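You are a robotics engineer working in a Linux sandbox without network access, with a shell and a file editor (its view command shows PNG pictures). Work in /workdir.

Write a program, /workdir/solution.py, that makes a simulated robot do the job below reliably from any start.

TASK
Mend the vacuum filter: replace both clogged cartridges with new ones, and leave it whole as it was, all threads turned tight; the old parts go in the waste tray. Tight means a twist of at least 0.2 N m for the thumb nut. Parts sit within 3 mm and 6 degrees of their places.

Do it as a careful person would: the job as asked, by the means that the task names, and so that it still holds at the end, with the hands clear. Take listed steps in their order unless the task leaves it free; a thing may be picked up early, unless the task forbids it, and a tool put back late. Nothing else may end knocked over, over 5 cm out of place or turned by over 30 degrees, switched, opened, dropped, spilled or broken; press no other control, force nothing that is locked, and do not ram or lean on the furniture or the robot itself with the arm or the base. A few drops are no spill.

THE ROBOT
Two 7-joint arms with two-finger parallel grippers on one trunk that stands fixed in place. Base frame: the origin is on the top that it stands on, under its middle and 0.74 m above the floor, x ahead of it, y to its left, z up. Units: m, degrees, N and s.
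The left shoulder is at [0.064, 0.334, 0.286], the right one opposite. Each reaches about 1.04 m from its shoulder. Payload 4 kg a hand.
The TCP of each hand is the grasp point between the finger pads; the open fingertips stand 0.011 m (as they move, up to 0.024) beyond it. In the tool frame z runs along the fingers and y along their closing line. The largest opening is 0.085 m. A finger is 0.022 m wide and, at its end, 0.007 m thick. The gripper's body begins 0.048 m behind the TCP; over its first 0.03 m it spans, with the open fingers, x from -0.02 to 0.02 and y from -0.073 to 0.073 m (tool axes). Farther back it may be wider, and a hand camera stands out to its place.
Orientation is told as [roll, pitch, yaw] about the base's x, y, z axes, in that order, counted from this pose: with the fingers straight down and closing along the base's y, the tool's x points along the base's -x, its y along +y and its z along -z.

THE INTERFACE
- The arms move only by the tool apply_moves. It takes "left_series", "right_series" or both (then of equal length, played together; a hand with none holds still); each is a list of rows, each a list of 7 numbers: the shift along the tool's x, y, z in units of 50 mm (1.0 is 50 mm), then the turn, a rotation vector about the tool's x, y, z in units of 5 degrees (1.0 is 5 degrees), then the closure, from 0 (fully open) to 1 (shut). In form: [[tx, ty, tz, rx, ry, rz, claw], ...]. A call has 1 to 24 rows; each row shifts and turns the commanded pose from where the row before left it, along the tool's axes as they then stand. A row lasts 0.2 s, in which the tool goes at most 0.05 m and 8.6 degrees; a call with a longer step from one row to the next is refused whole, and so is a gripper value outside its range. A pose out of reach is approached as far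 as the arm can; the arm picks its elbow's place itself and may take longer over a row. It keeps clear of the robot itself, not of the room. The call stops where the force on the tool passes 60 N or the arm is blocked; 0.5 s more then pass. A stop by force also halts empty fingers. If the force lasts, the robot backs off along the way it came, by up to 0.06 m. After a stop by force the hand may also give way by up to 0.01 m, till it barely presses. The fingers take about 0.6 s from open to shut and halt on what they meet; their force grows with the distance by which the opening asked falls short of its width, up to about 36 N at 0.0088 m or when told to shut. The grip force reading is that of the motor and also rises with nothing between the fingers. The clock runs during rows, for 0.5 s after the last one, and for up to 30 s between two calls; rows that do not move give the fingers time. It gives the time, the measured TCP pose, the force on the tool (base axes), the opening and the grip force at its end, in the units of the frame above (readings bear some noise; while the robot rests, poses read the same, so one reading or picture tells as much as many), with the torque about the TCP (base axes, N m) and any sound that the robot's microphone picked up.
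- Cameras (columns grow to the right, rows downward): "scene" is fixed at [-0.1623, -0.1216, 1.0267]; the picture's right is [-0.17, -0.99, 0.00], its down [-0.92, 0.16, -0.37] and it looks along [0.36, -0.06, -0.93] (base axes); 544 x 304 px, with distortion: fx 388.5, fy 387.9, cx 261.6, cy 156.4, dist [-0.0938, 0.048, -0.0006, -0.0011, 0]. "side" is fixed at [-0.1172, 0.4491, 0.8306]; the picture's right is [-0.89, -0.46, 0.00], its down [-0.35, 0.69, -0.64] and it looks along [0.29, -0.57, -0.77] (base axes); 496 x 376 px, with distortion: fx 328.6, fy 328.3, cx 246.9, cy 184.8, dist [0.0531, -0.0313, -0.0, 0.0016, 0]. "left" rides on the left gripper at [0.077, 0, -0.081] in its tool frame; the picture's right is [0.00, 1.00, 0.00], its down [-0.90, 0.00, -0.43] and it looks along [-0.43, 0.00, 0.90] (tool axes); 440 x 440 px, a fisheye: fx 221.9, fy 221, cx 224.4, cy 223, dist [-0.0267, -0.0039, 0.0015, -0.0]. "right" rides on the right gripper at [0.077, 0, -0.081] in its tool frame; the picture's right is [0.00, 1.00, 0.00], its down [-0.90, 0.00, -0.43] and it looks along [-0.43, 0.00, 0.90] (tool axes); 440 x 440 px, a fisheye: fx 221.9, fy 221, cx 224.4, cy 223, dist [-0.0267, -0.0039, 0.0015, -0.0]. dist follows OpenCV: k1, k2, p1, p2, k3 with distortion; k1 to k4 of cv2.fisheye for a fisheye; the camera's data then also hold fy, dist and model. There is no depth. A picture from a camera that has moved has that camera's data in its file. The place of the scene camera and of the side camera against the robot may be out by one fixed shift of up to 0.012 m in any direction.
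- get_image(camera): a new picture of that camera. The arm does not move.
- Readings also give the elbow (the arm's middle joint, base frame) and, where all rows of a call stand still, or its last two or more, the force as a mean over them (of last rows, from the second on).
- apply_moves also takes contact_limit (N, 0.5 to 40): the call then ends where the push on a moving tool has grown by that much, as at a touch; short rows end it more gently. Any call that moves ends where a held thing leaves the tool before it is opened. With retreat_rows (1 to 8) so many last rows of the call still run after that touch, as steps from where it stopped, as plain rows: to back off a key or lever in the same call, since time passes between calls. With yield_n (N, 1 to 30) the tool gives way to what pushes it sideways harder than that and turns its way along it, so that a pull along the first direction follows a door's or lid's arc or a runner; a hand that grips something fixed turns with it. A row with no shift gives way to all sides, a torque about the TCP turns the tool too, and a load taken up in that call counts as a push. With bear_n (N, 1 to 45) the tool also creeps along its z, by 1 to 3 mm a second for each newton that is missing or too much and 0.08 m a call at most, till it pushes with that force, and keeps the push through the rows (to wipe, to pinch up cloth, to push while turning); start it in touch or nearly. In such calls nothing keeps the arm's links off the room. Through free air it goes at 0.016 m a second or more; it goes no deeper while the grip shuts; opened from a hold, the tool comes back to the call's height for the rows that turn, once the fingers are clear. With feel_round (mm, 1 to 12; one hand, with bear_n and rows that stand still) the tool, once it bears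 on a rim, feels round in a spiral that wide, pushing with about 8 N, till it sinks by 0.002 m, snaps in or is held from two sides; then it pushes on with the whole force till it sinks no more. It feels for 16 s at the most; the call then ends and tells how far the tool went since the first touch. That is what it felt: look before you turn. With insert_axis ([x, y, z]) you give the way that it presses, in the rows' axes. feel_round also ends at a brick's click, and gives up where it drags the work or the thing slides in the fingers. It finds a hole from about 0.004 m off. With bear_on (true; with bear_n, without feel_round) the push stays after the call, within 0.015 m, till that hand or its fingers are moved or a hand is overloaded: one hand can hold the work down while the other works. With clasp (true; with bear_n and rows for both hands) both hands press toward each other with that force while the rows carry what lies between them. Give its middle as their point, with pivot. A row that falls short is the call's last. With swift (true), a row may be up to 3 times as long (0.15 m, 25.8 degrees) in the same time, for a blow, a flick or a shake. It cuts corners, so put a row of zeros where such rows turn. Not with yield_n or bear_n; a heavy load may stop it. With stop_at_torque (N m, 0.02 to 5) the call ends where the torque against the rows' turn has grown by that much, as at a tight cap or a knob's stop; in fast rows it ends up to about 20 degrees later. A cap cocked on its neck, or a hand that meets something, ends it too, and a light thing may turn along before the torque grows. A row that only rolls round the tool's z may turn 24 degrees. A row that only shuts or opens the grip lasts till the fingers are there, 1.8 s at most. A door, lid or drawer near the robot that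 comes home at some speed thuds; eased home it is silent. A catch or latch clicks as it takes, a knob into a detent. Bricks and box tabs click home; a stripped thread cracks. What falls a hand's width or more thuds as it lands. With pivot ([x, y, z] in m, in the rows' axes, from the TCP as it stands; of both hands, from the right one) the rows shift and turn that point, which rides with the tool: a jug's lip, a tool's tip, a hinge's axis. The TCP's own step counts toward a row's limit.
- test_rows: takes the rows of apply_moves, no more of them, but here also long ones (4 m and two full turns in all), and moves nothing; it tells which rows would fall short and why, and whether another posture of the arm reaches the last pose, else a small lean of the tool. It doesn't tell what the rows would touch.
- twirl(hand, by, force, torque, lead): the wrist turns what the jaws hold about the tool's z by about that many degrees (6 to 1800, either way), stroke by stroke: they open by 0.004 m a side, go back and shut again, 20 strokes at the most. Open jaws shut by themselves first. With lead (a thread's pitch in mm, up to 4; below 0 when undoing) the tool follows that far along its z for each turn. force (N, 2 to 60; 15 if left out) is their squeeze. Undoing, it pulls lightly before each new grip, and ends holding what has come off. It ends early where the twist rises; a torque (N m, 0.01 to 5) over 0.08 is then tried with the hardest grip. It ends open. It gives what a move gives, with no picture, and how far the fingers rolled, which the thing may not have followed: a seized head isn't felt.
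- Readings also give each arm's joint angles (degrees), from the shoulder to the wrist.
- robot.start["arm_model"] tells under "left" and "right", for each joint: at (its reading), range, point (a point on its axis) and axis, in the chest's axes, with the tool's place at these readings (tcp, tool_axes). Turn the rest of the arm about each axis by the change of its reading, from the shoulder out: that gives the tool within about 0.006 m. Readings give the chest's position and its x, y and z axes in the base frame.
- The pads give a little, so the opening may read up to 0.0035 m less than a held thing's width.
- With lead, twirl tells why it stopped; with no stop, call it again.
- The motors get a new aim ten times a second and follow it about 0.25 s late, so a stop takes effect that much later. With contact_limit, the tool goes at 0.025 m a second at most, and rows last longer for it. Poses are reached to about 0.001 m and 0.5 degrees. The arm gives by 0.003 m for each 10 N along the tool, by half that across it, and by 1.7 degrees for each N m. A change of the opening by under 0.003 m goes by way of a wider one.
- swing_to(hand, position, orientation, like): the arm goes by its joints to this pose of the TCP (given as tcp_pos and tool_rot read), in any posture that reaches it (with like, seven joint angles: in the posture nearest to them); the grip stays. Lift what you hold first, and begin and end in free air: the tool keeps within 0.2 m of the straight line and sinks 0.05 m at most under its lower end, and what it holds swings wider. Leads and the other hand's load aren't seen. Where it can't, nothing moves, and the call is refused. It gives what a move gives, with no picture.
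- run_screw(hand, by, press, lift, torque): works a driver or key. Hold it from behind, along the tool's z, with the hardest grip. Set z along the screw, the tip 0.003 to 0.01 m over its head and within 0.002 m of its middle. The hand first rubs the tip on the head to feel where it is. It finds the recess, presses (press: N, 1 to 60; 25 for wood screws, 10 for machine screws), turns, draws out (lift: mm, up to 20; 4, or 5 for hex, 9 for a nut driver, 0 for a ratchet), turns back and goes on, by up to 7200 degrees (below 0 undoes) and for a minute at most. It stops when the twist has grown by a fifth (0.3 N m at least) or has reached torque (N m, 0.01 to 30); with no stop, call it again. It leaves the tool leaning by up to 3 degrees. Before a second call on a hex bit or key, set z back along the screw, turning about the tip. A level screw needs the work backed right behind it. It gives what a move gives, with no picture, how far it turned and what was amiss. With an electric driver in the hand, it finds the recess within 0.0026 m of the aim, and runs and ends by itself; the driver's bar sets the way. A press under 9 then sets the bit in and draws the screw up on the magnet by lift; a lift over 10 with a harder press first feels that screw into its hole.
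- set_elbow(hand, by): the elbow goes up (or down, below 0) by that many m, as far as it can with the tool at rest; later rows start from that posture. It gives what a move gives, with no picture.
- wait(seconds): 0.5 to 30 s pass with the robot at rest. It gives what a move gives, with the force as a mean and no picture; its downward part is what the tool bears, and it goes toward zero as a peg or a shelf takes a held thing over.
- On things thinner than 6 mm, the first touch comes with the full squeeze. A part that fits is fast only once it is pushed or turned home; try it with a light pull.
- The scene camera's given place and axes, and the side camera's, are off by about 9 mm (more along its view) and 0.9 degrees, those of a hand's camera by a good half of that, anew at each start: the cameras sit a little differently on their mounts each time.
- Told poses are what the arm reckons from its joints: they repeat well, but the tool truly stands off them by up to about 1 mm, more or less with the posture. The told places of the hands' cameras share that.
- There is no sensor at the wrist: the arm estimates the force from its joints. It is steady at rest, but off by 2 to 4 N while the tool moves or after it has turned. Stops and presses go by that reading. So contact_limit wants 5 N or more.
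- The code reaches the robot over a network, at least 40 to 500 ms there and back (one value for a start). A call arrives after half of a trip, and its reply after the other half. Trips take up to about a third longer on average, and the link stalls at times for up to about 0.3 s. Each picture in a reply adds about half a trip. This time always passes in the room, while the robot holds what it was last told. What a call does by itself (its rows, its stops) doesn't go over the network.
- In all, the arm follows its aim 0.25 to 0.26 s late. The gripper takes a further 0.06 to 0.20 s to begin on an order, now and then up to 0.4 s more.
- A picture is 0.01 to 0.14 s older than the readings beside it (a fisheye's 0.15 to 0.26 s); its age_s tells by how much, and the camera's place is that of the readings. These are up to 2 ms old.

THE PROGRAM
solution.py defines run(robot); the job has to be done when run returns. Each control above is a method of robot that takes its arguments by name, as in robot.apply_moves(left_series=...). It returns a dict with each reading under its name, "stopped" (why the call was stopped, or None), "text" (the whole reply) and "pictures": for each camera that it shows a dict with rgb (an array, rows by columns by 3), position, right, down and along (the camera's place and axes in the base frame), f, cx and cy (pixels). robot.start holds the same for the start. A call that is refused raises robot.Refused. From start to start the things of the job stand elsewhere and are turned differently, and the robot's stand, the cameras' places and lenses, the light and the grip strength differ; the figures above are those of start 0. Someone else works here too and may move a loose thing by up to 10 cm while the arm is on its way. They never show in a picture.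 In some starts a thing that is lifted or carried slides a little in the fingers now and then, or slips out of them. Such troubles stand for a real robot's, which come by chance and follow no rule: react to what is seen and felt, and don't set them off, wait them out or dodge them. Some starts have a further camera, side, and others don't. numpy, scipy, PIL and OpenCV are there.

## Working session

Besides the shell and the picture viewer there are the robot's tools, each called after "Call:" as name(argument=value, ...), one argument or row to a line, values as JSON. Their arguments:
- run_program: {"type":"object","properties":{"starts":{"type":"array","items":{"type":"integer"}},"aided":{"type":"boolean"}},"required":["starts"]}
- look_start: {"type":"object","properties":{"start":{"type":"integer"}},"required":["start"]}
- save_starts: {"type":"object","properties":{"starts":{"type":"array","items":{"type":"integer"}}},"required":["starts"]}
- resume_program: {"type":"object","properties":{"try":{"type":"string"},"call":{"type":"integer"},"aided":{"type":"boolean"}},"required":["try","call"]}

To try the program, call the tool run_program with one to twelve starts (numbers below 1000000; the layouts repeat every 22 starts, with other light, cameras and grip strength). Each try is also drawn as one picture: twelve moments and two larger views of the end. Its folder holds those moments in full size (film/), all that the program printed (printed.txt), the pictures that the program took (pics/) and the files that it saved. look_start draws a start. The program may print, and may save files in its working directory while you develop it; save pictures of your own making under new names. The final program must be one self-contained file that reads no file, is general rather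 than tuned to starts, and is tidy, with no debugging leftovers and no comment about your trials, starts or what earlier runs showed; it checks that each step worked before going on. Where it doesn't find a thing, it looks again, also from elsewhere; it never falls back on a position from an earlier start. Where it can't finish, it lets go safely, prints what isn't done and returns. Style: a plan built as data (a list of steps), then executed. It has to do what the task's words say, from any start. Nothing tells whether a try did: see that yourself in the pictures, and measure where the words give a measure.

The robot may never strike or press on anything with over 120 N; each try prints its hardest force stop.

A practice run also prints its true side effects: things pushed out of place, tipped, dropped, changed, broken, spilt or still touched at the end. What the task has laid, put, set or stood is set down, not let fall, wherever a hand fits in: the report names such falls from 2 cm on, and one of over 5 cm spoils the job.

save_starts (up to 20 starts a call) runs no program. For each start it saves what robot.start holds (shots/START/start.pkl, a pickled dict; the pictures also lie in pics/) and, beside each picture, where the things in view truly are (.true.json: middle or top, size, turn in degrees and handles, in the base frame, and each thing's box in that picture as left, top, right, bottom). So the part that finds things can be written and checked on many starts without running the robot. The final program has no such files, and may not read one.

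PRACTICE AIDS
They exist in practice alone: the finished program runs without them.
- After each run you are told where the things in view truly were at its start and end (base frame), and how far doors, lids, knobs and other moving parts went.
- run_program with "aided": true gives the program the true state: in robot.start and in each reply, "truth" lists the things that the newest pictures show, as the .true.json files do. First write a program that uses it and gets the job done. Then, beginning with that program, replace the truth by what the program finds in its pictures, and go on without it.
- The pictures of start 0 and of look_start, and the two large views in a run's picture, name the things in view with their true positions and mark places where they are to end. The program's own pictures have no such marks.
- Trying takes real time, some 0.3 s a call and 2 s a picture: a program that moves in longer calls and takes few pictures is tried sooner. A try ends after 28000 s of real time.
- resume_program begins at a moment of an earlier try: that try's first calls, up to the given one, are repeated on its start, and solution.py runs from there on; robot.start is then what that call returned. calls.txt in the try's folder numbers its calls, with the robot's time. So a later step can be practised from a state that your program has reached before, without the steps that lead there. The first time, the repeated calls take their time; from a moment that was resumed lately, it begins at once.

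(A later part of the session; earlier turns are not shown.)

```bash
cd /workdir && cat src/p6*
```

```text
# ---------------------------------------------------------------- the job

HEADINGS = np.arange(0.0, 360.0, 15.0)
LEANS = range(-50, 61, 10)
TRAVEL_HEIGHT, LOOKOUT_HEIGHT = 0.2, 0.34
HUBS = np.array([[0.22, 0.12, 0.26], [0.2, 0.0, 0.24], [0.2, -0.12, 0.24], [0.24, 0.2, 0.34], [0.22, 0.0, 0.36]])
LOOKOUTS = 5
SLIDE = 0.014
HEMMED_IN = 12
NUT_HOLD, LIGHT_GRIP = 0.028, 0.0225
STROKE, LAST_STROKE, LAST_TURN = 170, 130, 1.1 * PITCH
TIGHT, FIRM, AMPLE = 0.22, 0.3, 0.55


class Job:
    """The actions of the plan. One arm works at a time; the other waits beside the bench."""

    def __init__(self, robot):
        readings = dict(robot.start)
        self.arms = [Arm(robot, side, readings) for side in ("right", "left")]
        self.bench = Bench(POST[:3] + [arm.linkage.column() for arm in self.arms])
        self.survey, self.doubts = [], []

    # -- getting about

    def strain(self, arm, p, R, balls, but=None, margin=SELF_GAP):
        """How cramped tool poses are for an arm, while the other one waits."""
        other = self.arms[arm is self.arms[0]]
        waiting = other.linkage.solids(other.read("joint angles") if arm is self.arm else other.linkage.waiting_angles)
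        return arm.linkage.strain(p, R, balls, self.bench.room() + self.bench.solids(but), POST + waiting, margin)

    def rise(self, height=TRAVEL_HEIGHT):
        if self.arm.pose.p[2] < height - 0.005:
            self.arm.line(self.arm.pose.at_height(height), 0.015 if self.arm.load else 0.03)

    def way(self, start, goal, roll):
        """Poses along the freest of several direct ways, or None if all are blocked."""
        arm = self.arm
        balls = hand_balls(WIDE_OPEN * (1 - arm.claw))
        if arm.load:
            balls = np.vstack([hand_balls(arm.load.width), arm.load.balls(arm.load.local)])
        detours = itertools.product((0.26, 0.21, 0.31, 0.38), (0, 0.05, 0.12), (1, 0.4, 2.5))
        p, R = map(np.array, zip(*(arm.linkage.way(start, goal, roll, *detour) for detour in detours)))
        strain = self.strain(arm, p, R, balls, margin=0.0)
        best = np.argmin(strain.mean(1) + strain.max(1) + 3 * length(np.diff(p, axis=1)).sum(1))
        if strain[best].max() < max(BLOCKED, 1.1 * strain[best, 0]):
            return stations(p[best], R[best], 0.2 if strain[best].max() < 0.5 else 0.1, 100)[1:]
        return None

    def route(self, goal):
        """Poses that lead to goal: directly, or else by way of a hub over the open bench."""
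        arm, linkage, roll = self.arm, self.arm.linkage, self.arm.read("joint angles")[6]
        direct = self.way(arm.pose, goal, roll)
        if direct:
            return direct
        for twist, hub in itertools.product((0, 90, -90), HUBS * [1, np.sign(linkage.foot[1]), 1]):
            hub = Pose(hub, tool_axes(bearing(hub - linkage.foot) + twist))
            there = self.way(arm.pose, hub, roll)
            onward = there and self.way(hub, goal, twist * linkage.roll_sign)
            if onward:
                return there + onward
        raise Mishap(f"the {arm.side} hand has no free way")

    def travel(self, goal):
        """Lift the hand clear and bring it to goal."""
        arm = self.arm
        self.rise()
        for pose in self.route(goal):
            arm.swing(pose)
        if length(arm.pose.p - goal.p) > 0.006 or angle_between(arm.pose.R.T, goal.R.T).max() > 3:
            raise Mishap(f"the {arm.side} hand fell short of its goal")

    def use(self, arm):
        """Give the work to an arm, once the other has gone to wait beside the bench."""
        if arm is not self.arm:
            self.travel(self.arm.linkage.waiting_pose)
            self.arm = arm

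    def draw_in(self):
        for arm in self.arms:
            self.arm, foot = arm, arm.linkage.foot
            self.rise(0.38)
            arm.line(Pose(foot + 0.24 * unit((arm.pose.p - foot) * [1, 1, 0]) + 0.38 * Z, arm.pose.R))
        self.use(self.arms[0])

    # -- looking

    def look(self):
        """Take a picture; check in it that a held yoke has not slid, and that nothing has been moved."""
        view, load = self.arm.snap(), self.arm.load
        if load and load.kind is YOKE:
            found = self.bench.in_hand(view, load)
            load.slid |= found.match < FAIR_MATCH or length(found.pose.p - load.pose.p) > 0.0025
            if not load.slid:
                load.put(found.pose, self.arm)
        if load:
            view = view.without([solid.points() for solid in load.solids()])
        moved = self.bench.notice(view) if view.calibrated else []
        if moved:
            raise Mishap(f"{' and '.join(moved)} has been moved")
        return view

    def look_over(self, cells, doubt, used):
        """Look from the unused lookout that shows most of the doubtful cells of the bench."""
        radius, around, twist = corners((0.26, 0.33, 0.4, 0.48), range(-120, 121, 15), range(-150, 151, 30)).T
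        R, choices = tool_axes(around + twist), []
        for arm in [self.arm] if self.arm.load else self.arms:
            p = arm.linkage.foot + radius[:, None] * tool_axes(around)[..., 0] + LOOKOUT_HEIGHT * Z
            gain = in_sight(p, R, cells, [other.linkage.foot for other in self.arms]) @ doubt
            gain *= (1.0 if arm is self.arm else 0.6) / (1 + self.strain(arm, p, R, hand_balls(WIDE_OPEN))) ** 2
            for view in used:
                gain[(length(p - view.tool.p) < 0.06) & (angle_between(R[..., 0], view.tool.R[:, 0]) < 40)] = 0
            choices.append((gain.max(), arm, Pose(p[gain.argmax()], R[gain.argmax()])))
        _, arm, lookout = max(choices, key=lambda choice: choice[0])
        self.use(arm)
        self.travel(lookout)
        if arm.claw and not arm.load:
            arm.open_to(WIDE_OPEN)
        return self.look()

    def find(self, name):
        """Search for a thing, from one lookout after another."""
        bench, thing = self.bench, self.bench.things[name]
        cells, new = grid(*AREA, 0.04), thing.local is None
        near, spread = (0.2 * X, 0.5) if new else (thing.middle * [1, 1, 0], 0.1)
        doubt = np.exp(-length(cells - near) / spread) * (gap(bench.solids() + bench.stand + bench.room()[1:2], cells[:, None], 0) > 0.01)
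        views = self.survey if new else []
        for n in range(len(views) + LOOKOUTS):
            if n == len(views):
                views.append(self.look_over(cells, doubt, views))
            if bench.detect(views[n], thing):
                if new and thing is bench.leaflet:
                    bench.wall = thing.solids()[0].points()[:, 0].max()
                return
            view = bench.bare(views[n], thing)
            doubt[view.shows(view.project(cells)) & (length(cells - view.eye) < SIGHT)] *= 0.2
        thing.misses = []
        raise Mishap(f"{name} is nowhere to be seen")

    def find_lost(self):
        """Find what has gone missing. A part that fell from right over its slot is first felt for there."""
        bench = self.bench
        for thing in bench.things.values():
            if not (thing.lost and thing.local):
                continue
            if thing.fallen and not thing.misses and length((bench.places(thing, bench.manifold).spots[0] - thing.middle)[:2]) < 0.01:
                bench.seat(thing, STUD_TOP if thing.kind is NUT else None)
            else:
                self.find(thing.name)

    def calibrate(self, side):
        """Learn how a hand's camera sits, from three views round the filter."""
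        arm, manifold, views = self.arms[side == "left"], self.bench.manifold, []
        self.use(arm)
        centre, shifts = manifold.pose.p, grid((-0.1, 0.1), (-0.1, 0.1), 0.02)
        for twist, height in ((100, 0.2), (0, 0.26), (-100, 0.2)):
            R = tool_axes(np.full(len(shifts), bearing(centre - arm.linkage.foot) + twist * arm.linkage.roll_sign))
            p = centre - 0.03 * R[..., 0] + height * Z + shifts
            best = np.argmin(self.strain(arm, p, R, hand_balls(WIDE_OPEN)) + 10 * length(shifts))
            self.travel(Pose(p[best], R[best]))
            views.append(arm.snap())
        model = self.bench.model(manifold, manifold.pose)
        pose = fit(views, model, manifold.pose, SLIDE_AND_TURN, (16, 12, 8, 5, 3, 2, 2), fit_mount=True).pose
        checks = [fit([view], model, pose, SLIDE_AND_TURN, (3, 2)) for view in views]
        if any(check.match < 0.45 or length(check.pose.p - pose.p) > 0.002 for check in checks):
            manifold.lost = True
            raise Mishap("the views of the filter do not agree")
        arm.mount = views[0].mount
        manifold.put(pose)
        self.survey = [View(view.picture, view.tool, WIDE_OPEN, arm.mount) if view.picture["side"] == side else view
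                       for view in self.survey]

    # -- choosing how to hold and where to set down

    def grasps(self, thing, lean):
        """Tool poses that hold a thing at its middle, with the fingertips above what it rests on."""
        pose = thing.pose
        erect = abs(pose.tilt - 90) > 45
        headings = HEADINGS if thing.round and erect else bearing(pose.R[:, 2 if thing.round else 0]) + np.array([0, 180])
        R = tool_axes(headings, lean)
        corner = R @ [-0.011 * np.sign(lean), 0, tip_reach(thing.width)]
        ground = thing.middle[2] - (thing.height if erect else thing.width) / 2
        height = max(thing.middle[2] + (0.017 if erect else 0.004), ground - corner[0, 2] + 0.004)
        return [*thing.middle[:2], height] - corner * [1, 1, 0] * (abs(lean) > 25), R

    def setting(self, arm, thing, grip, places, like):
        """The cost and the tool pose, turned much like the axes like, to set a thing that is held at
        grip down on one of the places. It is set upright, or on its side if it is held upside down."""
        bench, mounting = self.bench, places.bearer is self.bench.manifold
        lean = np.degrees(np.arctan2(grip.R[0, 2], -grip.R[2, 2]))
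        lying = abs(lean) > 90
        if mounting and abs(lean) > 5:
            return np.inf, None
        lean -= 90 * np.sign(lean) * lying
        headings = heading_and_lean(like)[0] + HEADINGS
        if mounting and not thing.round:
            headings = np.array([bench.manifold.pose.yaw - bearing(tool_axes(0, lean) @ grip.R[:, 0])])
        spot, heading = np.indices((len(places.spots), len(headings))).reshape(2, -1)
        R = tool_axes(headings, lean)[heading]
        p = places.spots[spot] + lying * thing.width / 2 * Z - R @ grip(lying * thing.height / 2 * Z)
        cost = places.cost[spot] + angle_between(R[..., 1], like[:, 1]) / 300 + BLOCKED * (arm.linkage.posture(p, R)[2] < 2)
        if mounting and thing.kind is NUT:
            cost += self.turning_cost(arm, thing, headings)[heading]
        if not mounting:
            balls = thing.balls(grip)
            centres = carried(p, R, balls)
            room = gap(bench.solids(thing) + bench.stand, centres, balls[:, 3])
            cost += 2 * np.maximum(1 - room / 0.05, 0) ** 2 + BLOCKED * (room < 0.008)
            if not places.bearer:
                cost += BLOCKED * (bench.top().distance(centres).max(-1) > 0)
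        few = np.argsort(cost)[:1200]
        p, R, balls = p[few], R[few], hand_balls(thing.gape)
        cost = cost[few] + self.column_strain(arm, p, R, balls, thing)
        return cost.min(), Pose(p[cost.argmin()], R[cost.argmin()])

    def stopovers(self, thing, places):
        """Spots on the bench from which the best suited hand can bring a thing on to the places."""
        free = self.bench.places(thing, None)
        if not places.bearer:
            return free
        hold, options = max(thing.height / 2 + 0.017, 0.028) * Z, []
        for arm, lean, heading in itertools.product(self.arms, LEANS if thing.round else [0], [0] if thing.round else [0, 180]):
            grip = Pose(hold, tool_axes(heading, lean)).inverse()
            options.append((self.setting(arm, thing, grip, places, arm.pose.R)[0] + abs(lean) / 20, arm, lean))
        _, arm, lean = min(options, key=lambda option: option[0])
        p, balls = free.spots + hold, hand_balls(thing.gape)
        strains = [self.column_strain(arm, p, tool_axes(np.full(len(p), heading), lean), balls, thing) for heading in HEADINGS[::3]]
        return free._replace(cost=free.cost + np.min(strains, 0))

    def column_strain(self, arm, p, R, balls, but=None):
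        """The worst strain on the way straight down to each pose."""
        return np.max([self.strain(arm, p + share * (TRAVEL_HEIGHT - p[:, 2:]) * Z, R, balls, but) for share in (0, 0.4, 1)], 0)

    def room_to_turn(self, arm, nut, headings):
        """How far a hand can turn on a nut's stud from each heading: clockwise, and counter-clockwise."""
        p = self.bench.manifold.pose([nut.slot.x, 0, nut.slot.home + NUT_HOLD])
        ahead, twists, balls = bearing(p - arm.linkage.foot), np.arange(-160, 161, 10), hand_balls(nut.gape)
        strain = self.column_strain(arm, np.tile(p, (len(twists), 1)), tool_axes(ahead + twists), balls, nut)
        strain[[0, -1]] = BLOCKED
        stops = twists[strain >= BLOCKED] - np.clip(wrap(headings - ahead), -160, 160)[..., None]
        return np.array([np.where(way * stops >= 0, way * stops, 320).min(-1) for way in (-1, 1)]).clip(10) - 10

    def turning_cost(self, arm, nut, headings):
        return 400 / (self.room_to_turn(arm, nut, headings).sum(0) + 1)

    def holds(self, thing):
        """Ways to take hold of a thing, as (cost, arm, grasp), the easiest first."""
        options = []
        for arm, lean in itertools.product(self.arms, LEANS if thing.round and not self.screwed(thing) else [0]):
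            p, R = self.grasps(thing, lean)
            cost = self.column_strain(arm, p, R, hand_balls(thing.gape), thing) + abs(lean) / 20
            cost += angle_between(R[..., 1], arm.pose.R[:, 1]) / 600 if arm is self.arm else 0.8
            if self.screwed(thing):
                cost += self.turning_cost(arm, thing, HEADINGS)
            options += [(cost[n], arm, Pose(p[n], R[n])) for n in np.argsort(cost)[:2 if len(p) == 2 else 1]]
        return sorted(options, key=lambda option: option[0])

    def choose(self, thing, places):
        """The arm and the grasp that bring a thing to one of the places most easily, or None."""
        choice, least = None, BLOCKED
        for cost, arm, grasp in self.holds(thing):
            grip = grasp.inverse() * thing.pose
            if cost < least and (grip.R[2, 2] < 0 or thing.pose.tilt > 135):
                cost += self.setting(arm, thing, grip, places, grasp.R)[0]
                if cost < least:
                    choice, least = (arm, grasp), cost
        return choice

    # -- handling

    def screwed(self, thing):
        return thing.kind is NUT and thing.on is self.bench.manifold

    def reach(self, thing, arm, grasp):
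        """Bring the open fingers round a thing, taking its place anew from high up and from close by."""
        self.use(arm)
        self.rise()
        arm.open_to(thing.gape)
        self.travel(grasp.at_height(TRAVEL_HEIGHT))
        hover = min(thing.levels()[1] + 0.045, TRAVEL_HEIGHT)
        for stage in range(2):
            before = thing.pose
            self.bench.sight(self.look(), thing.on if thing.on is self.bench.manifold else thing)
            erect = thing.round and abs(before.tilt - 90) > 45
            grasp = grasp.shifted(thing.pose.p - before.p) if erect else thing.pose * before.inverse() * grasp
            arm.settle(grasp.at_height(hover))
        if arm.feel_down(grasp.p[2], 0.004):
            if thing.fallen:
                thing.lose()
            raise Mishap(f"the fingers met something on the way down to {thing.name}")
        arm.settle(grasp)
        if length(arm.pose.p - grasp.p) > 0.0025:
            raise Mishap(f"the {arm.side} hand fell short of {thing.name}")

    def take(self, thing, bearer):
        """Pick a thing up so that it can go to a bearer, or else to a handier spot on the bench."""
        places = self.bench.places(thing, bearer)
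        thing.slid |= thing.pose.tilt > 3
        choice = (not thing.slid and self.choose(thing, places)) or self.choose(thing, self.stopovers(thing, places))
        if not choice:
            self.make_way(thing)
            raise Mishap(f"no hand could get at {thing.name}")
        self.reach(thing, *choice)
        thing.settled = False
        if self.screwed(thing):
            self.unscrew(thing)
        self.arm.take_up(thing)
        self.rise()

    def make_way(self, thing):
        """Make room at a thing that is hemmed in: open the fingers less for it, move a loose part that
        stands by it, or draw it out."""
        narrowed, thing.gape, thing.berth = thing.berth == HEMMED_IN, thing.width + FINGER_ROOM / 2, HEMMED_IN
        if not narrowed:
            return
        near = [(other.solids()[0].distance(thing.middle), other.name) for other in self.bench.others()
                if other.slot and not other.on and other.berth < HEMMED_IN]
        if near and min(near)[0] < 0.1:
            self.bench.things[min(near)[1]].settled = False
            self.move(min(near)[1], "bench")
        elif not thing.on:
            self.draw_out(thing)

    def draw_out(self, thing):
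        """Draw a thing toward the open bench, with the shut fingertips on top of it."""
        bench, shifts = self.bench, ring(0.04, 0, count=16)
        shift = shifts[np.argmax(gap(bench.solids(thing) + bench.stand, (thing.middle + shifts)[:, None], 0)
                                 - 0.5 * length(thing.middle + shifts - HUBS[1] * [1, 1, 0]))]
        top = thing.middle + (tip_reach(0.0) + (thing.width if abs(thing.pose.tilt - 90) < 45 else thing.height) / 2) * Z
        R = tool_axes(HEADINGS[:, None], np.array([0, -20, 20, -40, 40])).reshape(-1, 3, 3)
        cost = np.array([sum(self.column_strain(arm, np.tile(p, (len(R), 1)), R, hand_balls(0.0), thing) for p in (top, top + shift))
                         for arm in self.arms]) + 10 * R[:, 2, 2]
        if cost.min() < BLOCKED - 10:
            arm, start = self.arms[cost.argmin() // len(R)], Pose(top, R[cost.argmin() % len(R)])
            self.use(arm)
            self.travel(start.at_height(TRAVEL_HEIGHT))
            arm.open_to(0.0)
            if arm.feel_down(top[2] - 0.01, 0.004):
                arm.line(arm.pose.shifted(shift - 0.001 * Z), 0.003)
            thing.lose(missed=False)

    def set_down(self, thing, bearer, goal):
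        """Stand the held thing on the bench or in the tray, and see that it stands."""
        arm = self.arm
        view = self.look()
        if bearer:
            self.bench.sight(view, bearer)
        arm.line(goal.shifted(0.07 * Z), 0.02)
        touched = arm.feel_down(goal.p[2] + 0.01, 0.005) or arm.feel_down(goal.p[2] - 0.03, 0.0015)
        if not touched or arm.pose.p[2] - goal.p[2] > SLIDE * (1 + thing.slid):
            thing.slid = True
            raise Mishap(f"{thing.name} did not come to rest at the height of its place")
        level = Rotation.align_vectors([Z], [thing.pose.R[:, 2]])[0].as_matrix() if thing.pose.tilt < 45 else np.eye(3)
        arm.let_go().put(Pose(thing.pose.p + (goal.p - arm.pose.p) * Z, level @ thing.pose.R), bearer)
        arm.open_to(thing.gape)
        self.rise(thing.levels()[1] + 0.07)
        thing.slid, thing.gape = False, thing.width + FINGER_ROOM
        self.bench.sight(arm.snap(), thing)
        thing.settled = thing.pose.tilt < 20
        thing.fallen = not thing.settled

    def hold_over_slot(self, thing, clearance):
        """Bring the held part over its place on the manifold; tell the tool's pose when it is home."""
        arm, manifold, slot = self.arm, self.bench.manifold, thing.slot
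        R = tool_axes(arm.pose.yaw + (0 if thing.round else manifold.pose.yaw - thing.pose.yaw))
        home = Pose(manifold.pose([slot.x, 0, slot.home]) - R @ thing.local.p, R)
        arm.settle(home.shifted((slot.entry - slot.home + clearance) * Z))
        return home

    def line_up(self, thing):
        """Take the manifold's place anew from high up and from close by, and hold the part over it."""
        for clearance in (0.02, 0.009):
            self.bench.sight(self.look(), self.bench.manifold)
            if thing.slid:
                raise Mishap(f"{thing.name} slid in the fingers")
            home = self.hold_over_slot(thing, clearance)
        return home

    def mount(self, thing):
        """Put the held part on its place on the manifold, and feel that it is home."""
        arm, home = self.arm, self.line_up(thing)
        if not arm.feel_down(home.p[2] + 0.012, 0.003) and thing.kind is BOWL:
            arm.settle(home.shifted(0.012 * Z))
        touched = arm.feel_down(home.p[2] - SLIDE, 0.001)
        if touched and abs(arm.pose.p[2] - home.p[2]) > 0.0025:
            arm.feel_round()
        if not touched or arm.pose.p[2] - home.p[2] > 0.8 * SLIDE:
            thing.slid = True
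            raise Mishap(f"{thing.name} did not go home")
        self.bench.seat(arm.let_go())
        arm.open_to(thing.gape)
        self.check_seat(thing)

    def check_seat(self, thing):
        """Touch the top of a fitted part with the shut fingertips: it has to be at its proper height."""
        arm, level = self.arm, thing.levels()[1] + tip_reach(0.0)
        arm.line(arm.pose.at_height(level + 0.016))
        arm.open_to(0.0)
        touched = arm.feel_down(level - 0.007, 0.0015)
        excess = arm.pose.p[2] - level
        self.rise()
        if not touched or excess < -0.005:
            thing.lose()
            raise Mishap(f"{thing.name} has not stayed on the filter")
        if excess > 0.0025:
            thing.local, thing.slid = thing.local.shifted(excess * Z), True
            raise Mishap(f"{thing.name} stands {1000 * excess:.0f} mm too high")
        thing.settled = True

    def move(self, name, where):
        """Bring a part to the manifold, the tray or a free spot on the bench, in as many legs as it takes."""
        thing, bearer = self.bench.things[name], self.bench.things.get(where)
        if self.arm.load not in (None, thing):
            self.move(self.arm.load.name, "bench")
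        for _ in range(5):
            if thing.on is bearer and thing.settled:
                return
            if self.arm.load is not thing:
                self.take(thing, bearer)
            places = self.bench.places(thing, bearer)
            cost, goal = self.setting(self.arm, thing, thing.local, places, self.arm.pose.R)
            if cost >= BLOCKED or (thing.slid and bearer is self.bench.manifold):
                places = self.stopovers(thing, places)
                cost, goal = self.setting(self.arm, thing, thing.local, places, self.arm.pose.R)
            if cost >= BLOCKED:
                raise Mishap(f"there is no room to set {name} down")
            self.travel(goal.at_height(TRAVEL_HEIGHT))
            if places.bearer is not self.bench.manifold:
                self.set_down(thing, places.bearer, goal)
            elif thing.kind is NUT:
                self.screw_on(thing)
            else:
                self.mount(thing)
        raise Mishap(f"{name} does not get to the {where}")

    # -- turning nuts

    def wind_back(self, nut, by):
        """Roll the hand back about a nut's stud; tell how much of a turn by that angle then has room."""
        arm = self.arm
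        room = self.room_to_turn(arm, nut, arm.pose.yaw)
        if room.sum() < 30:
            raise Mishap(f"there is no room to turn {nut.name}")
        arm.roll(-room[1] if by > 0 else room[0])
        if not arm.load:
            arm.settle(Pose(nut.pose(NUT_HOLD * Z), tool_axes(arm.pose.yaw)))
        return float(np.clip(by, -room.sum(), room.sum()))

    def note_stroke(self, nut, by):
        """Note how far down its stud a stroke has brought a nut, and that it now stands under the hand."""
        manifold = self.bench.manifold
        self.bench.seat(nut, np.clip(nut.local.p[2] - by / 360 * PITCH, nut.slot.home, STUD_TOP))
        manifold.put(manifold.pose.shifted((self.arm.pose.p - nut.pose.p) * [1, 1, 0]))

    def twirl(self, nut, by, **settings):
        """One stroke that feels the thread; tell whether the nut has come off or bears."""
        rolled, stopped = self.arm.twirl(by, **settings)
        self.note_stroke(nut, rolled)
        if "nothing" in stopped:
            nut.lose()
            raise Mishap(f"the fingers did not find {nut.name}")
        return "come off" in stopped if by < 0 else bool(stopped)

    def spin(self, nut, distance):
        """Run a free nut down its stud by a distance, or up, with a grip that would slip rather than force."""
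        arm, left = self.arm, distance / PITCH * 360
        while abs(left) > 60:
            by = self.wind_back(nut, left)
            arm.open_to(LIGHT_GRIP)
            if arm.read("opening") < LIGHT_GRIP + 0.0012:
                raise Mishap(f"the fingers did not find {nut.name}")
            arm.roll(by, PITCH)
            arm.open_to(nut.width + 0.014)
            self.note_stroke(nut, by)
            left -= by

    def unscrew(self, nut):
        for _ in range(16):
            if self.twirl(nut, self.wind_back(nut, -STROKE), force=30):
                return nut.put(nut.pose.at_height(self.arm.pose.p[2] - NUT_HOLD))
            self.spin(nut, min(nut.local.p[2] + LAST_TURN - STUD_TOP, 0))
        raise Mishap(f"{nut.name} does not come off")

    def screw_on(self, nut):
        """Set the held nut on its stud, and turn it most of the way down."""
        arm, by = self.arm, self.wind_back(nut, STROKE)
        rest = self.line_up(nut).p[2] + STUD_TOP - nut.slot.home
        if not arm.feel_down(rest - SLIDE, 0.001):
            nut.slid = True
            raise Mishap(f"{nut.name} missed its stud")
        nut.put(nut.pose.at_height(STUD_TOP), arm)
        found = self.bench.in_hand(arm.snap(), nut)
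        if found.match > FAIR_MATCH and length(found.pose.p - nut.pose.p) > 0.0025:
            nut.put(found.pose, arm)
            arm.line(arm.pose.shifted(0.004 * Z))
            self.hold_over_slot(nut, 0.004)
            arm.feel_down(arm.pose.p[2] - 0.01, 0.001)
        arm.feel_round()
        self.bench.seat(arm.let_go(), STUD_TOP)
        self.twirl(nut, by, force=20, torque=FIRM)
        self.spin(nut, nut.local.p[2] - LAST_TURN - nut.slot.home)
        nut.settled = True

    def wrench(self, nut):
        """Turn a nut on with the hardest grip, till the twist is ample or the fingers ride over its lobes;
        tell the twist that it took. The hand presses down meanwhile, so that the filter does not turn along."""
        arm, notches = self.arm, int(self.wind_back(nut, STROKE) // NOTCH)
        idle = np.mean([arm.notch() for _ in range(4)])
        arm.open_to(0.0)
        arm.line(arm.pose.shifted(-0.003 * Z))
        twists, openings, most = [0.0, 0.0], [], 0.0
        for _ in range(notches - 4):
            twists.append(arm.notch() - idle)
            openings.append(arm.read("opening"))
            most = max(most, np.mean(twists[-3:]))
            if most > (FIRM if openings[-1] - min(openings) > 0.0015 else AMPLE):
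                break
        arm.line(arm.pose.shifted(0.003 * Z))
        arm.open_to(nut.gape)
        return most

    def tighten(self, name):
        """Turn a nut down till it bears, then on till its twist is measured to be enough."""
        nut = self.bench.things[name]
        self.move(name, "manifold")
        cost, arm, grasp = self.holds(nut)[0]
        if cost >= BLOCKED:
            raise Mishap(f"no hand can get at {name}")
        self.reach(nut, arm, grasp)
        if not any(self.twirl(nut, self.wind_back(nut, STROKE), force=20, torque=FIRM) for _ in range(16)):
            self.bench.seat(nut, STUD_TOP)
            nut.settled = False
            raise Mishap(f"{name} has not caught its thread")
        for _ in range(3):
            twist = self.wrench(nut)
            if twist >= TIGHT:
                return print(f"{name} is tight: {twist:.2f} N m")
        self.doubts.append(f"{name} took only {twist:.2f} N m")

    # -- ending

    def inspect(self):
        """From above, with the hand clear: the yoke and the nuts are on their places."""
        bench = self.bench
        self.rise(0.26)
        self.arm.open_to(WIDE_OPEN)
        view = self.look_over(bench.manifold.pose(corners((-0.15, 0, 0.15), (-0.08, 0.08), [0])), np.ones(6), [])
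        bench.sight(view, bench.manifold)
        for thing in bench.others():
            if thing.kind is NUT or thing.kind is YOKE:
                found = bench.measure(view, thing)
                if found.seen > 0.5 and length(found.pose.p - thing.pose.p) > 0.003:
                    raise Mishap(f"{thing.name} is off its place")

    def give_up(self):
        """Set down what is held, and lift the hand clear."""
        for _ in range(3):
            try:
                if self.arm.load:
                    self.move(self.arm.load.name, "bench")
                self.arm.open_to(self.arm.read("opening") + 0.01)
                return self.rise(0.26)
            except Mishap as mishap:
                print(f"letting go: {mishap}")
```

```bash
cd /workdir && cat src/p7*; cat dev/hook.py dev/build.py; cat dev/all.sh
```

```text
# ---------------------------------------------------------------- the plan

TRIES = 8

PLAN = [
    ("draw the hands in", Job.draw_in),
    ("find the filter", Job.find, "manifold"),
    ("find the leaflet", Job.find, "leaflet"),
    ("check the right hand's camera", Job.calibrate, "right"),
    ("find a new cartridge", Job.find, "new cartridge 1"),
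    ("find the other new cartridge", Job.find, "new cartridge 2"),
    ("find the waste tray", Job.find, "tray"),
    ("check the left hand's camera", Job.calibrate, "left"),
    ("unscrew the first thumb nut", Job.move, "nut 1", "bench"),
    ("unscrew the second thumb nut", Job.move, "nut 2", "bench"),
    ("lift off the yoke", Job.move, "yoke", "bench"),
    ("lift off the first bowl", Job.move, "bowl 1", "bench"),
    ("lift off the second bowl", Job.move, "bowl 2", "bench"),
    ("put the first clogged cartridge in the tray", Job.move, "old cartridge 1", "tray"),
    ("put the second clogged cartridge in the tray", Job.move, "old cartridge 2", "tray"),
    ("fit the first new cartridge", Job.move, "new cartridge 1", "manifold"),
    ("fit the second new cartridge", Job.move, "new cartridge 2", "manifold"),
    ("put the first bowl back", Job.move, "bowl 1", "manifold"),
    ("put the second bowl back", Job.move, "bowl 2", "manifold"),
    ("put the yoke back", Job.move, "yoke", "manifold"),
    ("screw the first thumb nut on", Job.move, "nut 1", "manifold"),
    ("screw the second thumb nut on", Job.move, "nut 2", "manifold"),
    ("tighten the second thumb nut", Job.tighten, "nut 2"),
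    ("tighten the first thumb nut", Job.tighten, "nut 1"),
    ("look the filter over", Job.inspect),
]


def attempt(job, title, action, *arguments):
    """Do one step, going on from where things stand after each mishap; tell whether it got done."""
    for _ in range(TRIES):
        try:
            job.find_lost()
            action(job, *arguments)
            return True
        except Mishap as mishap:
            print(f"{title}: {mishap}")
    return False


def run(robot):
    job = Job(robot)
    for n, step in enumerate(PLAN):
        if not attempt(job, *step):
            job.give_up()
            print("Not done: " + "; ".join(title for title, *_ in PLAN[n:]))
            return
    print("Not done: " + "; ".join(job.doubts) if job.doubts else "The filter is mended.")


# ================================================================ dev hook
import pickle, time, builtins, traceback
RESUME = None
STOP_AT = None
_L = open('log.txt', 'w'); _S = {'t': 0, 'n': 0, 'v': 0, 'truth': [], 'job': None, 'cpu': time.process_time(), 'mis': 0}
np.set_printoptions(precision=4, suppress=True, linewidth=200)
def log(*a): builtins.print('%7.1f' % _S['t'], *a, file=_L, flush=True)
def print(*a):
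    log('PRINT', *a); builtins.print('%.0f' % _S['t'], *[str(x)[:150] for x in a])
_TN = {'manifold': 'filter manifold', 'leaflet': 'leaflet', 'tray': 'waste tray', 'yoke': 'filter yoke', 'nut': 'thumb nut', 'bowl': 'filter bowl', 'old': 'clogged cartridge', 'new': 'new cartridge'}
def _err(thing, pose=None):
    pose = pose or thing.pose; m = pose(thing.height / 2 * Z)
    c = [t for t in _S['truth'] if t['name'] == _TN[thing.name.split()[0]] and 'centre' in t]
    s = 'at %s tilt %.0f' % (m.round(4), pose.tilt)
    if not c: return s
    t = min(c, key=lambda t: length(m - t['centre']))
    return s + ' ERR %s yaw %.1f ttilt %s' % (((m - t['centre']) * 1e3).round(1), 0 if thing.round else wrap(pose.yaw - t['yaw'], 180), t.get('tilt'))
class _Rob:
    def __init__(s, r):
        s.r = r; s.start = dict(r.start); s.Refused = r.Refused
        if RESUME: s.start = {**RESUME['readings'], **s.start, 'arm_model': RESUME['arm_model']}
    def __getattr__(s, name):
        def f(**k):
            cpu = time.process_time() - _S['cpu']; _S['n'] += 1
            h = k.get('hand') or k.get('camera') or ('left' if 'left_series' in k else 'right' if 'right_series' in k else _S['job'].arm.side)
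            a = {x: ('%d rows %s' % (len(v), np.round(v[-1], 2).tolist()) if 'series' in x else v) for x, v in k.items()}
            try: r = getattr(s.r, name)(**k)
            except Exception as e: log('#%d' % _S['n'], name, a, 'EXC', repr(e)); raise
            _S['t'] = r.get('t', _S['t']); _S['truth'] = r.get('truth') or _S['truth']
            e = [l for l in r['text'].split('\n') if not l.startswith(('left_', 'right_', 'chest', 't:', 'taken', 'truth')) and 'allow' not in l]
            log('   #%d' % _S['n'], name, *['%s=%s' % x for x in a.items()], '->', *[r.get(h + '_' + x, '') for x in ('tcp_pos', 'tool_rot', 'force', 'ft_torque', 'opening')], e or '', 'cpu %.1f' % cpu if cpu > 0.5 else '')
            _S['cpu'] = time.process_time()
            return r
        return f
def _state(job):
    nm = lambda o: o and (o.side if isinstance(o, Arm) else o.name)
    return {'things': {n: dict(on=nm(t.on), local=t.local and (t.local.p, t.local.R), pose=t.local and (not t.on or isinstance(t.on, Arm) or t.on.local) and (t.pose.p, t.pose.R),
                               flags={k: v for k, v in vars(t).items() if isinstance(v, (bool, np.bool_, int))}, slot=t.slot and tuple(t.slot)) for n, t in job.bench.things.items()},
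            'arms': {a.side: (a.claw, a.mount, nm(a.load)) for a in job.arms}, 'arm': job.arm.side, 'wall': job.bench.wall}
def _restore(job, st):
    obj = {**job.bench.things, **{a.side: a for a in job.arms}, None: None}
    for n, d in st['things'].items():
        t = obj[n]; t.on = obj[d['on']]; t.local = d['local'] and Pose(*d['local']); vars(t).update(d['flags']); t.slot = d['slot'] and Slot(*d['slot'])
    for a in job.arms: a.claw, a.mount, l = st['arms'][a.side]; a.load = obj[l]
    job.arm = obj[st['arm']]; job.bench.wall = st['wall']
_snap = Arm.snap
def snap(self):
    v = _snap(self); _S['v'] += 1
    st = {k: x for k, x in self.readings.items() if k != 'pictures'}; st['truth'] = _S['truth']
    pickle.dump({'h': self.side, 'pic': v.picture, 'st': st, 'mount': self.mount, 'state': _state(_S['job'])}, open('v%03d.pkl' % _S['v'], 'wb'))
    log('  VIEW', _S['v'], self.side); return v
Arm.snap = snap
_fit = fit
def fit(*a, **k):
    r = _S['fit'] = _fit(*a, **k); return r
_measure = Bench.measure
def measure(self, view, thing):
    r = _measure(self, view, thing)
    if r.seen > 0.1: log('    measure %s match %.2f seen %.2f d %.1f' % (thing.name, r.match, r.seen, 1e3 * length(r.pose.p - thing.pose.p)), _err(thing, r.pose))
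    return r
Bench.measure = measure
_detect = Bench.detect
def detect(self, view, thing, *a, **k):
    r = _detect(self, view, thing, *a, **k); log('    DETECT', thing.name, r, _err(thing) if r else ''); return r
Bench.detect = detect
_cg = Bench.in_hand
def check_grip(self, view, thing):
    b = thing.pose; r = f = _cg(self, view, thing)
    log('    GRIP %s match %.2f seen %.2f d %.1f slid %s' % (thing.name, f.match, f.seen, 1e3 * length(f.pose.p - b.p), thing.slid), _err(thing, f.pose), '| before', _err(thing, b)); return r
Bench.in_hand = check_grip
def run(robot):
    rob = _Rob(robot); job = _S['job'] = Job(rob); first = 0
    if RESUME: _restore(job, RESUME['state']); first = RESUME['step']
    try:
        for n, step in enumerate(PLAN):
            if n < first: continue
            if STOP_AT is not None and n >= STOP_AT: return
            log('STEP', n, step[0], 'calls', _S['n'])
            pickle.dump({'step': n, 'calls': _S['n'], 'state': _state(job), 'arm_model': rob.start['arm_model'],
                         'readings': {k: v for k, v in job.arm.readings.items() if k not in ('pictures', 'truth', 'arm_model')}}, open('state%02d.dat' % n, 'wb'))
            if not attempt(job, *step):
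                job.give_up(); print('NOT DONE from', step[0]); return
        print('The filter is mended.', job.doubts, _S['v'], 'views')
    except Exception:
        log(traceback.format_exc()); raise
"""build.py [final] [stop=N] [resume=path/stateNN.dat] [extra=file.py]"""
import sys,glob,pickle,base64
o=dict(a.split('=') for a in sys.argv[1:] if '=' in a)
s=''.join(open(f).read() for f in sorted(glob.glob('/workdir/src/p*.py')))
if 'final' not in sys.argv:
    h=open('/workdir/dev/hook.py').read()
    if 'stop' in o: h=h.replace('STOP_AT = None','STOP_AT = '+o['stop'])
    if 'resume' in o:
        b=open(o['resume'],'rb').read(); print('calls',pickle.loads(b)['calls'])
        h=h.replace('RESUME = None','import base64; RESUME = pickle.loads(base64.b64decode(%r))'%base64.b64encode(b))
    s+=h
    if 'extra' in o: s+='\n'+open(o['extra']).read()
compile(s,'solution.py','exec'); open('/workdir/solution.py','w').write(s)
cd /workdir/dev
timeout 1500 python3 fake.py 0 1 2 3 4 5 6 7 8 9 10 "$@" > /tmp/f1.txt 2>&1 &
timeout 1500 python3 fake.py 20 21 11 12 13 14 15 16 17 18 19 "$@" > /tmp/f2.txt 2>&1; wait; grep -v tight /tmp/f1.txt | uniq -c | cut -c6-; grep -v tight /tmp/f2.txt | uniq -c | cut -c6-
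```

```bash
cd /workdir && cat dev/fake.py; cat dev/ed.py dev/lg.py dev/st.py
```

```text
"""A crude kinematic stand-in for the robot, to test the program's logic offline."""
import os,sys,time; os.environ['OMP_NUM_THREADS']='1'; os.environ['OPENBLAS_NUM_THREADS']='1'
from lib import *
import lib
cv2.setNumThreads(1)
os.chdir('/workdir'); from tab import truth
COL={'dark':(60,12,8),'light':(250,190,100),'red':(220,20,45),None:(170,70,20)}
class Fake:
    class Refused(Exception): pass
    def __init__(s,n,seed=0,moves=0,slips=0):
        s.rng=np.random.default_rng(seed*100+n); s.start=pickle.load(open(f'shots/{n}/start.pkl','rb')); T=truth(n)
        s.K={h:Linkage(s.start['arm_model'][h],np.array(s.start['chest position'])) for h in ('left','right')}
        s.tool={h:tool_of(s.start,h) for h in s.K}; s.open={h:.085 for h in s.K}; s.held={h:None for h in s.K}
        s.mount={h:s.rng.normal(0,1,6)*[.003,.003,.005,.25,.25,.2] for h in s.K}
        s.B=Bench(POST[:3]+[k.column() for k in s.K.values()]); B=s.B; i=1; s.t=0; s.pics=0; s.hits=[]; s.moves=moves; s.slips=slips; s.tz=0
        for t in T:
            t.setdefault('centre',t.get('top'))
            nm={'filter manifold':'manifold','waste tray':'tray','leaflet':'leaflet','new cartridge':f'new cartridge {i}'}.get(t['name'])
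            if nm: B.things[nm].put(flat(*t['centre'][:2],t['yaw'])); i+=nm[0]=='n'
        s.thread={'nut 1':2100,'nut 2':2100}; s.last=None
    def rep(s,stopped=None,**k):
        r={'t':s.t,'stopped':stopped,'text':'',**k}
        for h,K in s.K.items():
            t=s.tool[h]; e,w,_=K.posture(t.p,t.R); th=bearing(w-K.foot); o=tool_axes(th)[:,0]
            a=[np.degrees(np.arctan2(v@o,v[2])) for v in (e-K.shoulder,w-e,t.R[:,2])]
            j=[th*np.sign(K.axes[0,2]),a[0],0,a[1]-a[0],0,(a[2]-a[1])%360,wrap(heading_and_lean(t.R)[0]-th)*K.roll_sign]
            r.update({h+'_tcp_pos':t.p.tolist(),h+'_tool_rot':Rotation.from_matrix(t.R@FINGERS_DOWN).as_euler('xyz',degrees=True).tolist(),h+'_opening':s.open[h],h+'_joint angles':j,h+'_elbow':e.tolist(),h+'_ft_torque':[0,0,s.tz],h+'_force':[0,0,0],h+'_grasp_force':0})
        return r
    def wait(s,seconds): s.t+=seconds; return s.rep()
    def swing_to(s,hand,position,orientation,like):
        g=Pose(position,Rotation.from_euler('xyz',orientation,degrees=True).as_matrix()@FINGERS_DOWN); t=s.tool[hand]; K=s.K[hand]; q0=K.angles(t); t0=s.t; M=s.start['arm_model'][hand]; P=[]
        if abs(like[6]-q0[6])>170 or abs(like[6])>172: s.hits.append('roll jump')
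        for q in np.linspace(q0,like,8)[1:-1]:
            m=Pose()
            for pt,ax,ch in zip(K.points,K.axes,q-K.at): m=m*Pose(pt,turn(ax,ch))*Pose(-pt)
            P.append(m*Pose(np.array(M['tcp'])+s.start['chest position'],Rotation.from_matrix(M['tool_axes']).as_matrix()))
        P=[t,*P,g]; r=s.apply_moves(**{hand+'_series':rows_along(np.array([x.p for x in P]),np.array([x.R for x in P]),1. if s.held[hand] else 1-s.open[hand]/.085,.04)[:24]})
        s.t=t0+1+abs(like-q0).max()/19; return r
    def support(s,th):
        B=s.B; q=B.manifold.pose.inverse()*th.pose
        if abs(q.p[0])<.12 and abs(q.p[1])<.05:
            th.slot=th.slot._replace(x=abs(th.slot.x)*np.sign(q.p[0]))
            err=length(q.p[:2]-[th.slot.x,0])+(0 if th.round else abs(np.radians(q.yaw))*.094)
            return ((th.slot.home if th.kind is not NUT else .116),B.manifold) if err<.0025 else (th.slot.entry,None)
        q=B.tray.pose.inverse()*th.pose
        return (.004,B.tray) if abs(q.p[0])<.07 and abs(q.p[1])<.05 else (0,None)
    def place_near(s,th,P,lo,hi):
        old=th.pose; B=s.B
        for _ in range(200):
            th.put(P.shifted(turn(Z,s.rng.uniform(0,360))@X*s.rng.uniform(lo,hi)))
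            pts=np.vstack([np.linspace(x.points(),x.pose.p,6).reshape(-1,3) for x in th.solids()])
            oth=[x for o in B.others(th) if o.on is not th for x in o.solids()]+B.stand
            if min(x.distance(pts).min() for x in oth)>.012 and pts[:,0].min()>-.09 and pts[:,0].max()<B.leaflet.pose.p[0]+.1: return True
        th.put(old); return False
    def disturb(s,h):
        B=s.B
        if s.rng.random()<s.moves:
            c=[t for t in B.others() if not t.on and t is not B.leaflet and all(not v or v[0] is not t for v in s.held.values()) and .1<length(t.middle-s.tool[h].p)<.3]
            if c and s.tool[h].p[2]>.195:
                th=c[s.rng.integers(len(c))]; p=th.pose.p
                if s.place_near(th,th.pose,.02,.1): print('   [moved',th.name,(th.pose.p-p).round(3),']')
        if s.held[h] and s.rng.random()<s.slips and s.tool[h].p[2]>.16:
            th,g=s.held[h]
            if s.rng.random()<.5: s.held[h]=(th,g.nudged(np.r_[s.rng.normal(0,.002),0,s.rng.uniform(.002,.005),0,s.rng.normal(0,4),0])); print('   [slid',th.name,']')
            else:
                P=flat(*th.middle[:2],s.rng.uniform(0,360)); tip=s.rng.choice([0,90,180]) if th.round and s.tips else 0
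                th.put(P*Pose(R=turn(Y,tip))); P=th.pose.shifted(-th.levels()[0]*Z); s.place_near(th,P,0,.14)
                s.held[h]=None; s.open[h]=0; print('   [dropped',th.name,th.middle.round(3),tip,']'); return True
    tips=False
    def apply_moves(s,left_series=None,right_series=None,contact_limit=None,**k):
        h='left' if left_series else 'right'; rows=left_series or right_series; B=s.B; assert 0<len(rows)<=24
        s.t+=.5+.2*len(rows)
        for r in rows:
            r=np.array(r); assert length(r[:3])<=1.0001 and length(r[3:6])*5<=(8.6 if r[3:5].any() else 24),r
            s.tool[h]=s.tool[h]*Pose(r[:3]*.05,turn(r[3:6],5)); t=s.tool[h]; want=.085*(1-r[6])
            if s.held[h] and want>s.held[h][0].width:
                th=s.held[h][0]; s.held[h]=None; z,on=s.support(th); fall=th.levels()[0]-z
                if fall>.003: s.hits.append(f'fall {th.name} {fall:.3f}')
                P=th.pose
                if P.tilt<20: P=flat(*P.p[:2],P.yaw,z)
                th.put(P,on)
                if on is B.manifold: B.seat(th)
            if not s.held[h]:
                was=s.open[h]; s.open[h]=want; s.tz=0
                for th in B.others():
                    q=t.inverse()(th.middle)
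                    if th.slot and want<th.width<=was+1e-6 and abs(q[0])<.02 and abs(q[1])<was/2 and -.02<q[2]<.028:
                        s.open[h]=th.width
                        if th.on is B.manifold and s.thread.get(th.name,0)>0: s.thread[th.name]+=r[5]*5; s.tz=np.clip((s.thread[th.name]-2100)/120,0,.5); continue
                        g=t.inverse()*th.pose; g.p[1]=0; s.held[h]=(th,g); break
            if s.disturb(h): return s.rep('the held thing left the tool')
            but=None
            if s.held[h]:
                but,g=s.held[h]; but.put(t*g); z,_=s.support(but); d=z-but.levels()[0]
                if d>1e-4 and (r[:3]@t.R[2])<0:
                    s.tool[h]=t.shifted(d*Z); but.put(s.tool[h]*g)
                    if contact_limit: return s.rep('force changed')
                    if d>.002: s.hits.append(f'ram {but.name} {d:.3f}')
            elif s.open[h]<.001 and contact_limit:
                for o in B.others():
                    d=o.levels()[1]-(t.p[2]-tip_reach(0))
                    if o.slot and length((o.middle-t.p)[:2])<.02 and d>0: s.tool[h]=t.shifted(d*Z); return s.rep('force changed')
            b=hand_balls(s.open[h])
            for o in B.others(but):
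                if gap(o.solids(),t(b[:,:3]),b[:,3])<-.005: s.hits.append(f'hand-{o.name}')
            if s.K[h].posture(t.p,t.R)[2]<-12 and s.t>30: s.hits.append('reach')
        return s.rep()
    def twirl(s,hand,by,lead,force=15,torque=None):
        t=s.tool[hand]; s.t+=14; n=[x for x in s.B.others() if x.kind is NUT and length(t.inverse()(x.middle)[:2])<.004]
        if not n: s.hits.append('twirl air'); s.open[hand]=.04; return s.rep('nothing held',**{'fingers rolled':0})
        n=n[0]; by=np.clip(by,-1030,1030)
        if s.held[hand]: s.held[hand]=None; s.B.seat(n)
        was=s.thread[n.name]; s.thread[n.name]=now=np.clip(was+by,0,max(was,2100)); s.open[hand]=.0408
        n.local=n.local.at_height(.116-now/2100*.006); s.tool[hand]=t.shifted((was-now)/360e3*Z)
        if now==0: n.local=n.local.at_height(.12); s.tool[hand]=s.tool[hand].shifted(.005*Z); s.open[hand]=.027; s.held[hand]=(n,s.tool[hand].inverse()*n.pose)
        return s.rep('it has come off its thread' if now==0 else 'twist rose' if now>=2100 else None,**{'fingers rolled':now-was})
    def get_image(s,camera):
        h=camera; t=s.tool[h]; p0=s.start['pictures'][h]; d=t*tool_of(s.start,h).inverse(); s.pics+=1; s.t+=.5
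        pic=dict(p0); pic.update(position=d(p0['position']),**{k:d.R@p0[k] for k in ('right','down','along')})
        v=View(pic,t,s.open[h],s.mount[h]); im=np.zeros((1320,1320,3),np.uint8); im[:]=(195,90,22); items=[]
        for th in s.B.others():
            for pc in th.kind.outline: P=th.pose(pc.points); items.append((P[:,2].mean()-.02*length(P.mean(0)-v.eye)-(.03 if th is s.B.tray else 0),P,pc.shade))
        items+=[(.1,np.minimum(x.points(),[9,9,v.eye[2]-.01]),'dark' if i<3 else None) for i,x in enumerate(s.B.stand)]+[(9,t(P),'dark') for P in gripper_pieces(s.open[h])]
        for _,P,sh in sorted(items,key=lambda x:x[0]):
            o=[((v.project(along(hull_from(v.eye,P),.001)[0])*3+1)*16).round().astype(np.int32)]
            if sh=='line': cv2.polylines(im,o,True,(120,45,12),5,8,4)
            else: cv2.fillPoly(im,o,COL[sh],8,4)
        pic['rgb']=np.clip(cv2.resize(im,(440,440),interpolation=cv2.INTER_AREA)+s.rng.normal(0,2,(440,440,3)),0,255).astype(np.uint8); s.last=pic
        return {'t':s.t,'pictures':{h:pic},'text':'','stopped':None}
def topdown(f):
    im=np.full((330,520,3),255,np.uint8); B=f.B
    for th,x in [(None,x) for x in B.stand]+[(th,x) for th in B.others() for x in th.solids()]:
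        P=x.points(); c=(0,0,0) if not th else (0,0,255) if th.kind is YOKE else (255,0,0) if th.kind is BOWL else (0,160,0) if th.kind is FRESH else (120,120,120)
        cv2.polylines(im,[cv2.convexHull(np.c_[260-P[:,1]*500,270-P[:,0]*500].round().astype(np.int32))],True,c,1)
    return im
if __name__=='__main__':
    opts=dict(a.split('=') for a in sys.argv[1:] if '=' in a); Fake.tips=int(opts.get('tips',0)); lib.TRIES=int(opts.get('tries',2))
    for n in [int(a) for a in sys.argv[1:] if '=' not in a]:
        f=Fake(n,int(opts.get('seed',0)),float(opts.get('moves',0)),float(opts.get('slips',0))); t0=time.time(); job=Job(f); out=''; ok=True
        for i,step in enumerate(PLAN):
            t1=time.time(); p=f.pics; ok=attempt(job,*step); out+=f"{job.arm.side[0]}{f.pics-p} "
            if 'v' in opts: print(step[0],job.arm.side,f.pics-p,'%.1fs'%(time.time()-t1),np.round(heading_and_lean(job.arm.pose.R)))
            if i==14 or not ok: cv2.imwrite(f'v/top{n}.png',topdown(f))
            if not ok: cv2.imwrite(f'v/last{n}.png',f.last['rgb'][...,::-1]); break
        good=all((t.on is f.B.tray if t.kind is CLOGGED else t.on is f.B.manifold) for t in f.B.things.values() if t.slot)
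        print(n,'OK' if ok and good else 'FAIL',out,'sim %.0f cpu %.0f'%(f.t,time.time()-t0),sorted(set(f.hits)),flush=True)
def sub(f,a,b):
    import glob
    f=glob.glob('/workdir/src/'+f+'*.py')[0] if len(f)==2 else f
    s=open(f).read(); assert s.count(a)==1,(f,s.count(a),a); open(f,'w').write(s.replace(a,b))
def between(f,a,z,b):
    import glob
    f=glob.glob('/workdir/src/'+f+'*.py')[0] if len(f)==2 else f
    s=open(f).read(); assert s.count(a)==1,(f,s.count(a),a); i=s.index(a); j=s.index(z,i+len(a)) if z else len(s); open(f,'w').write(s[:i]+b+s[j:])
"""lg.py run t0 t1 [regex]"""
import sys,re,glob
f=glob.glob('/workdir/runs/'+sys.argv[1].replace(':','_start')+'/log.txt')[0]; t0,t1=map(float,sys.argv[2:4]); rx=sys.argv[4] if len(sys.argv)>4 else ''
for l in open(f):
    try: t=float(l[:7])
    except ValueError: print(l.rstrip()); continue
    if not t0<=t<=t1 or 'get_image' in l or ('wait sec' in l and 'wait' not in rx) or not re.search(rx,l): continue
    l=re.sub(r'apply_moves (l|r)\w+_series=(\d+) rows \[[^\]]*, ([\d.]+)\]',r'\1\2 c\3',l)
    l=re.sub(r'stopped in row (\d+) \(\w+ hand\): the force on the tool changed[^"]*',r'TOUCH\1',l)
    l=l.replace('contact_limit=6.0','CL').replace(', ',' ').replace(' 0.',' .').replace('[0.','[.').replace('-0.','-.').replace('tilt 0 ','').replace(' yaw .0','').replace('cartridge','c')
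    print(re.sub(' +',' ',l).strip()[:260])
from fake import *
def why(job,arm,p,R,balls,but=None):
    other=job.arms[arm is job.arms[0]]; hand=carried(p,R,balls); P=arm.linkage.posture(p,R); e,w,sp=P[0],P[1],P[2]
    links=np.concatenate([e+np.linspace(0,1,6)[:,None]*(x-e) for x in (w,arm.linkage.shoulder)])
    oa=other.read('joint angles') if arm is job.arm else other.linkage.waiting_angles
    S={f'room{i}':(x,.003) for i,x in enumerate(job.bench.room())}|{f'post{i}':(x,SELF_GAP) for i,x in enumerate(POST)}|{f'oth{i}':(x,SELF_GAP) for i,x in enumerate(other.linkage.solids(oa))}|{f'{t.name}.{i}':(x,.003) for t in job.bench.others(but) for i,x in enumerate(t.solids())}|{'col':(arm.linkage.column(),SELF_GAP)}
    o=[f'{k} b{(x.distance(hand)-balls[:,3]).argmin()} {gap([x],hand,balls[:,3])-m:.3f}' for k,(x,m) in S.items() if gap([x],hand,balls[:,3])<m]+[f'link-{k} {gap([x],links,.06+SELF_GAP):.3f}' for k,(x,m) in S.items() if gap([x],links,.06+SELF_GAP)<0 and k!='col']
    return o+([f'spare {sp:.0f}'] if sp<2 else [])
def real(run,step):
    d=pickle.load(open('/workdir/runs/%s/state%02d.dat'%(run.replace(':','_start'),step),'rb'))
    class R: start={**d['readings'],'arm_model':d['arm_model']}
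    job=Job(R); st=d['state']; obj = {**job.bench.things, **{a.side: a for a in job.arms}, None: None}
    for n, x in st['things'].items():
        t = obj[n]; t.on = obj[x['on']]; t.local = x['local'] and Pose(*x['local']); vars(t).update(x['flags']); t.slot = x['slot'] and Slot(*x['slot'])
    for a in job.arms: a.claw, a.mount, l = st['arms'][a.side]; a.load = obj[l]
    job.arm = obj[st['arm']]; job.bench.wall = st['wall']; return job
```

```bash
cd /workdir/dev && (time timeout 550 python3 fake.py 3) 2>&1 | tail -20 & cd /workdir/dev && (time timeout 550 python3 fake.py 13) 2>&1 | tail -20; wait
```

```text
nut 2 is tight: 0.50 N m
nut 1 is tight: 0.50 N m
3 OK r0 r1 r0 r3 r0 r0 r0 l3 l4 r4 r4 l4 l4 r4 r4 l4 l4 l4 l4 r4 l5 r5 r2 r2 r1  sim 1352 cpu 64 []

real	1m5.288s
user	0m59.396s
sys	0m0.195s
nut 2 is tight: 0.50 N m
nut 1 is tight: 0.50 N m
13 OK r0 r1 r0 r3 r0 r0 r0 l3 l4 r4 r4 r4 r4 r4 r4 l4 r8 r4 r4 r4 r5 r5 r2 r2 r1  sim 1256 cpu 71 ['hand-nut 1']

real	1m12.528s
user	1m7.115s
sys	0m0.172s
```

```bash
cd /workdir && python3 dev/build.py && cp -r src src_v15 && (nohup bash dev/all.sh > /tmp/all1.txt 2>&1 &)
```

```text
(no output)
```

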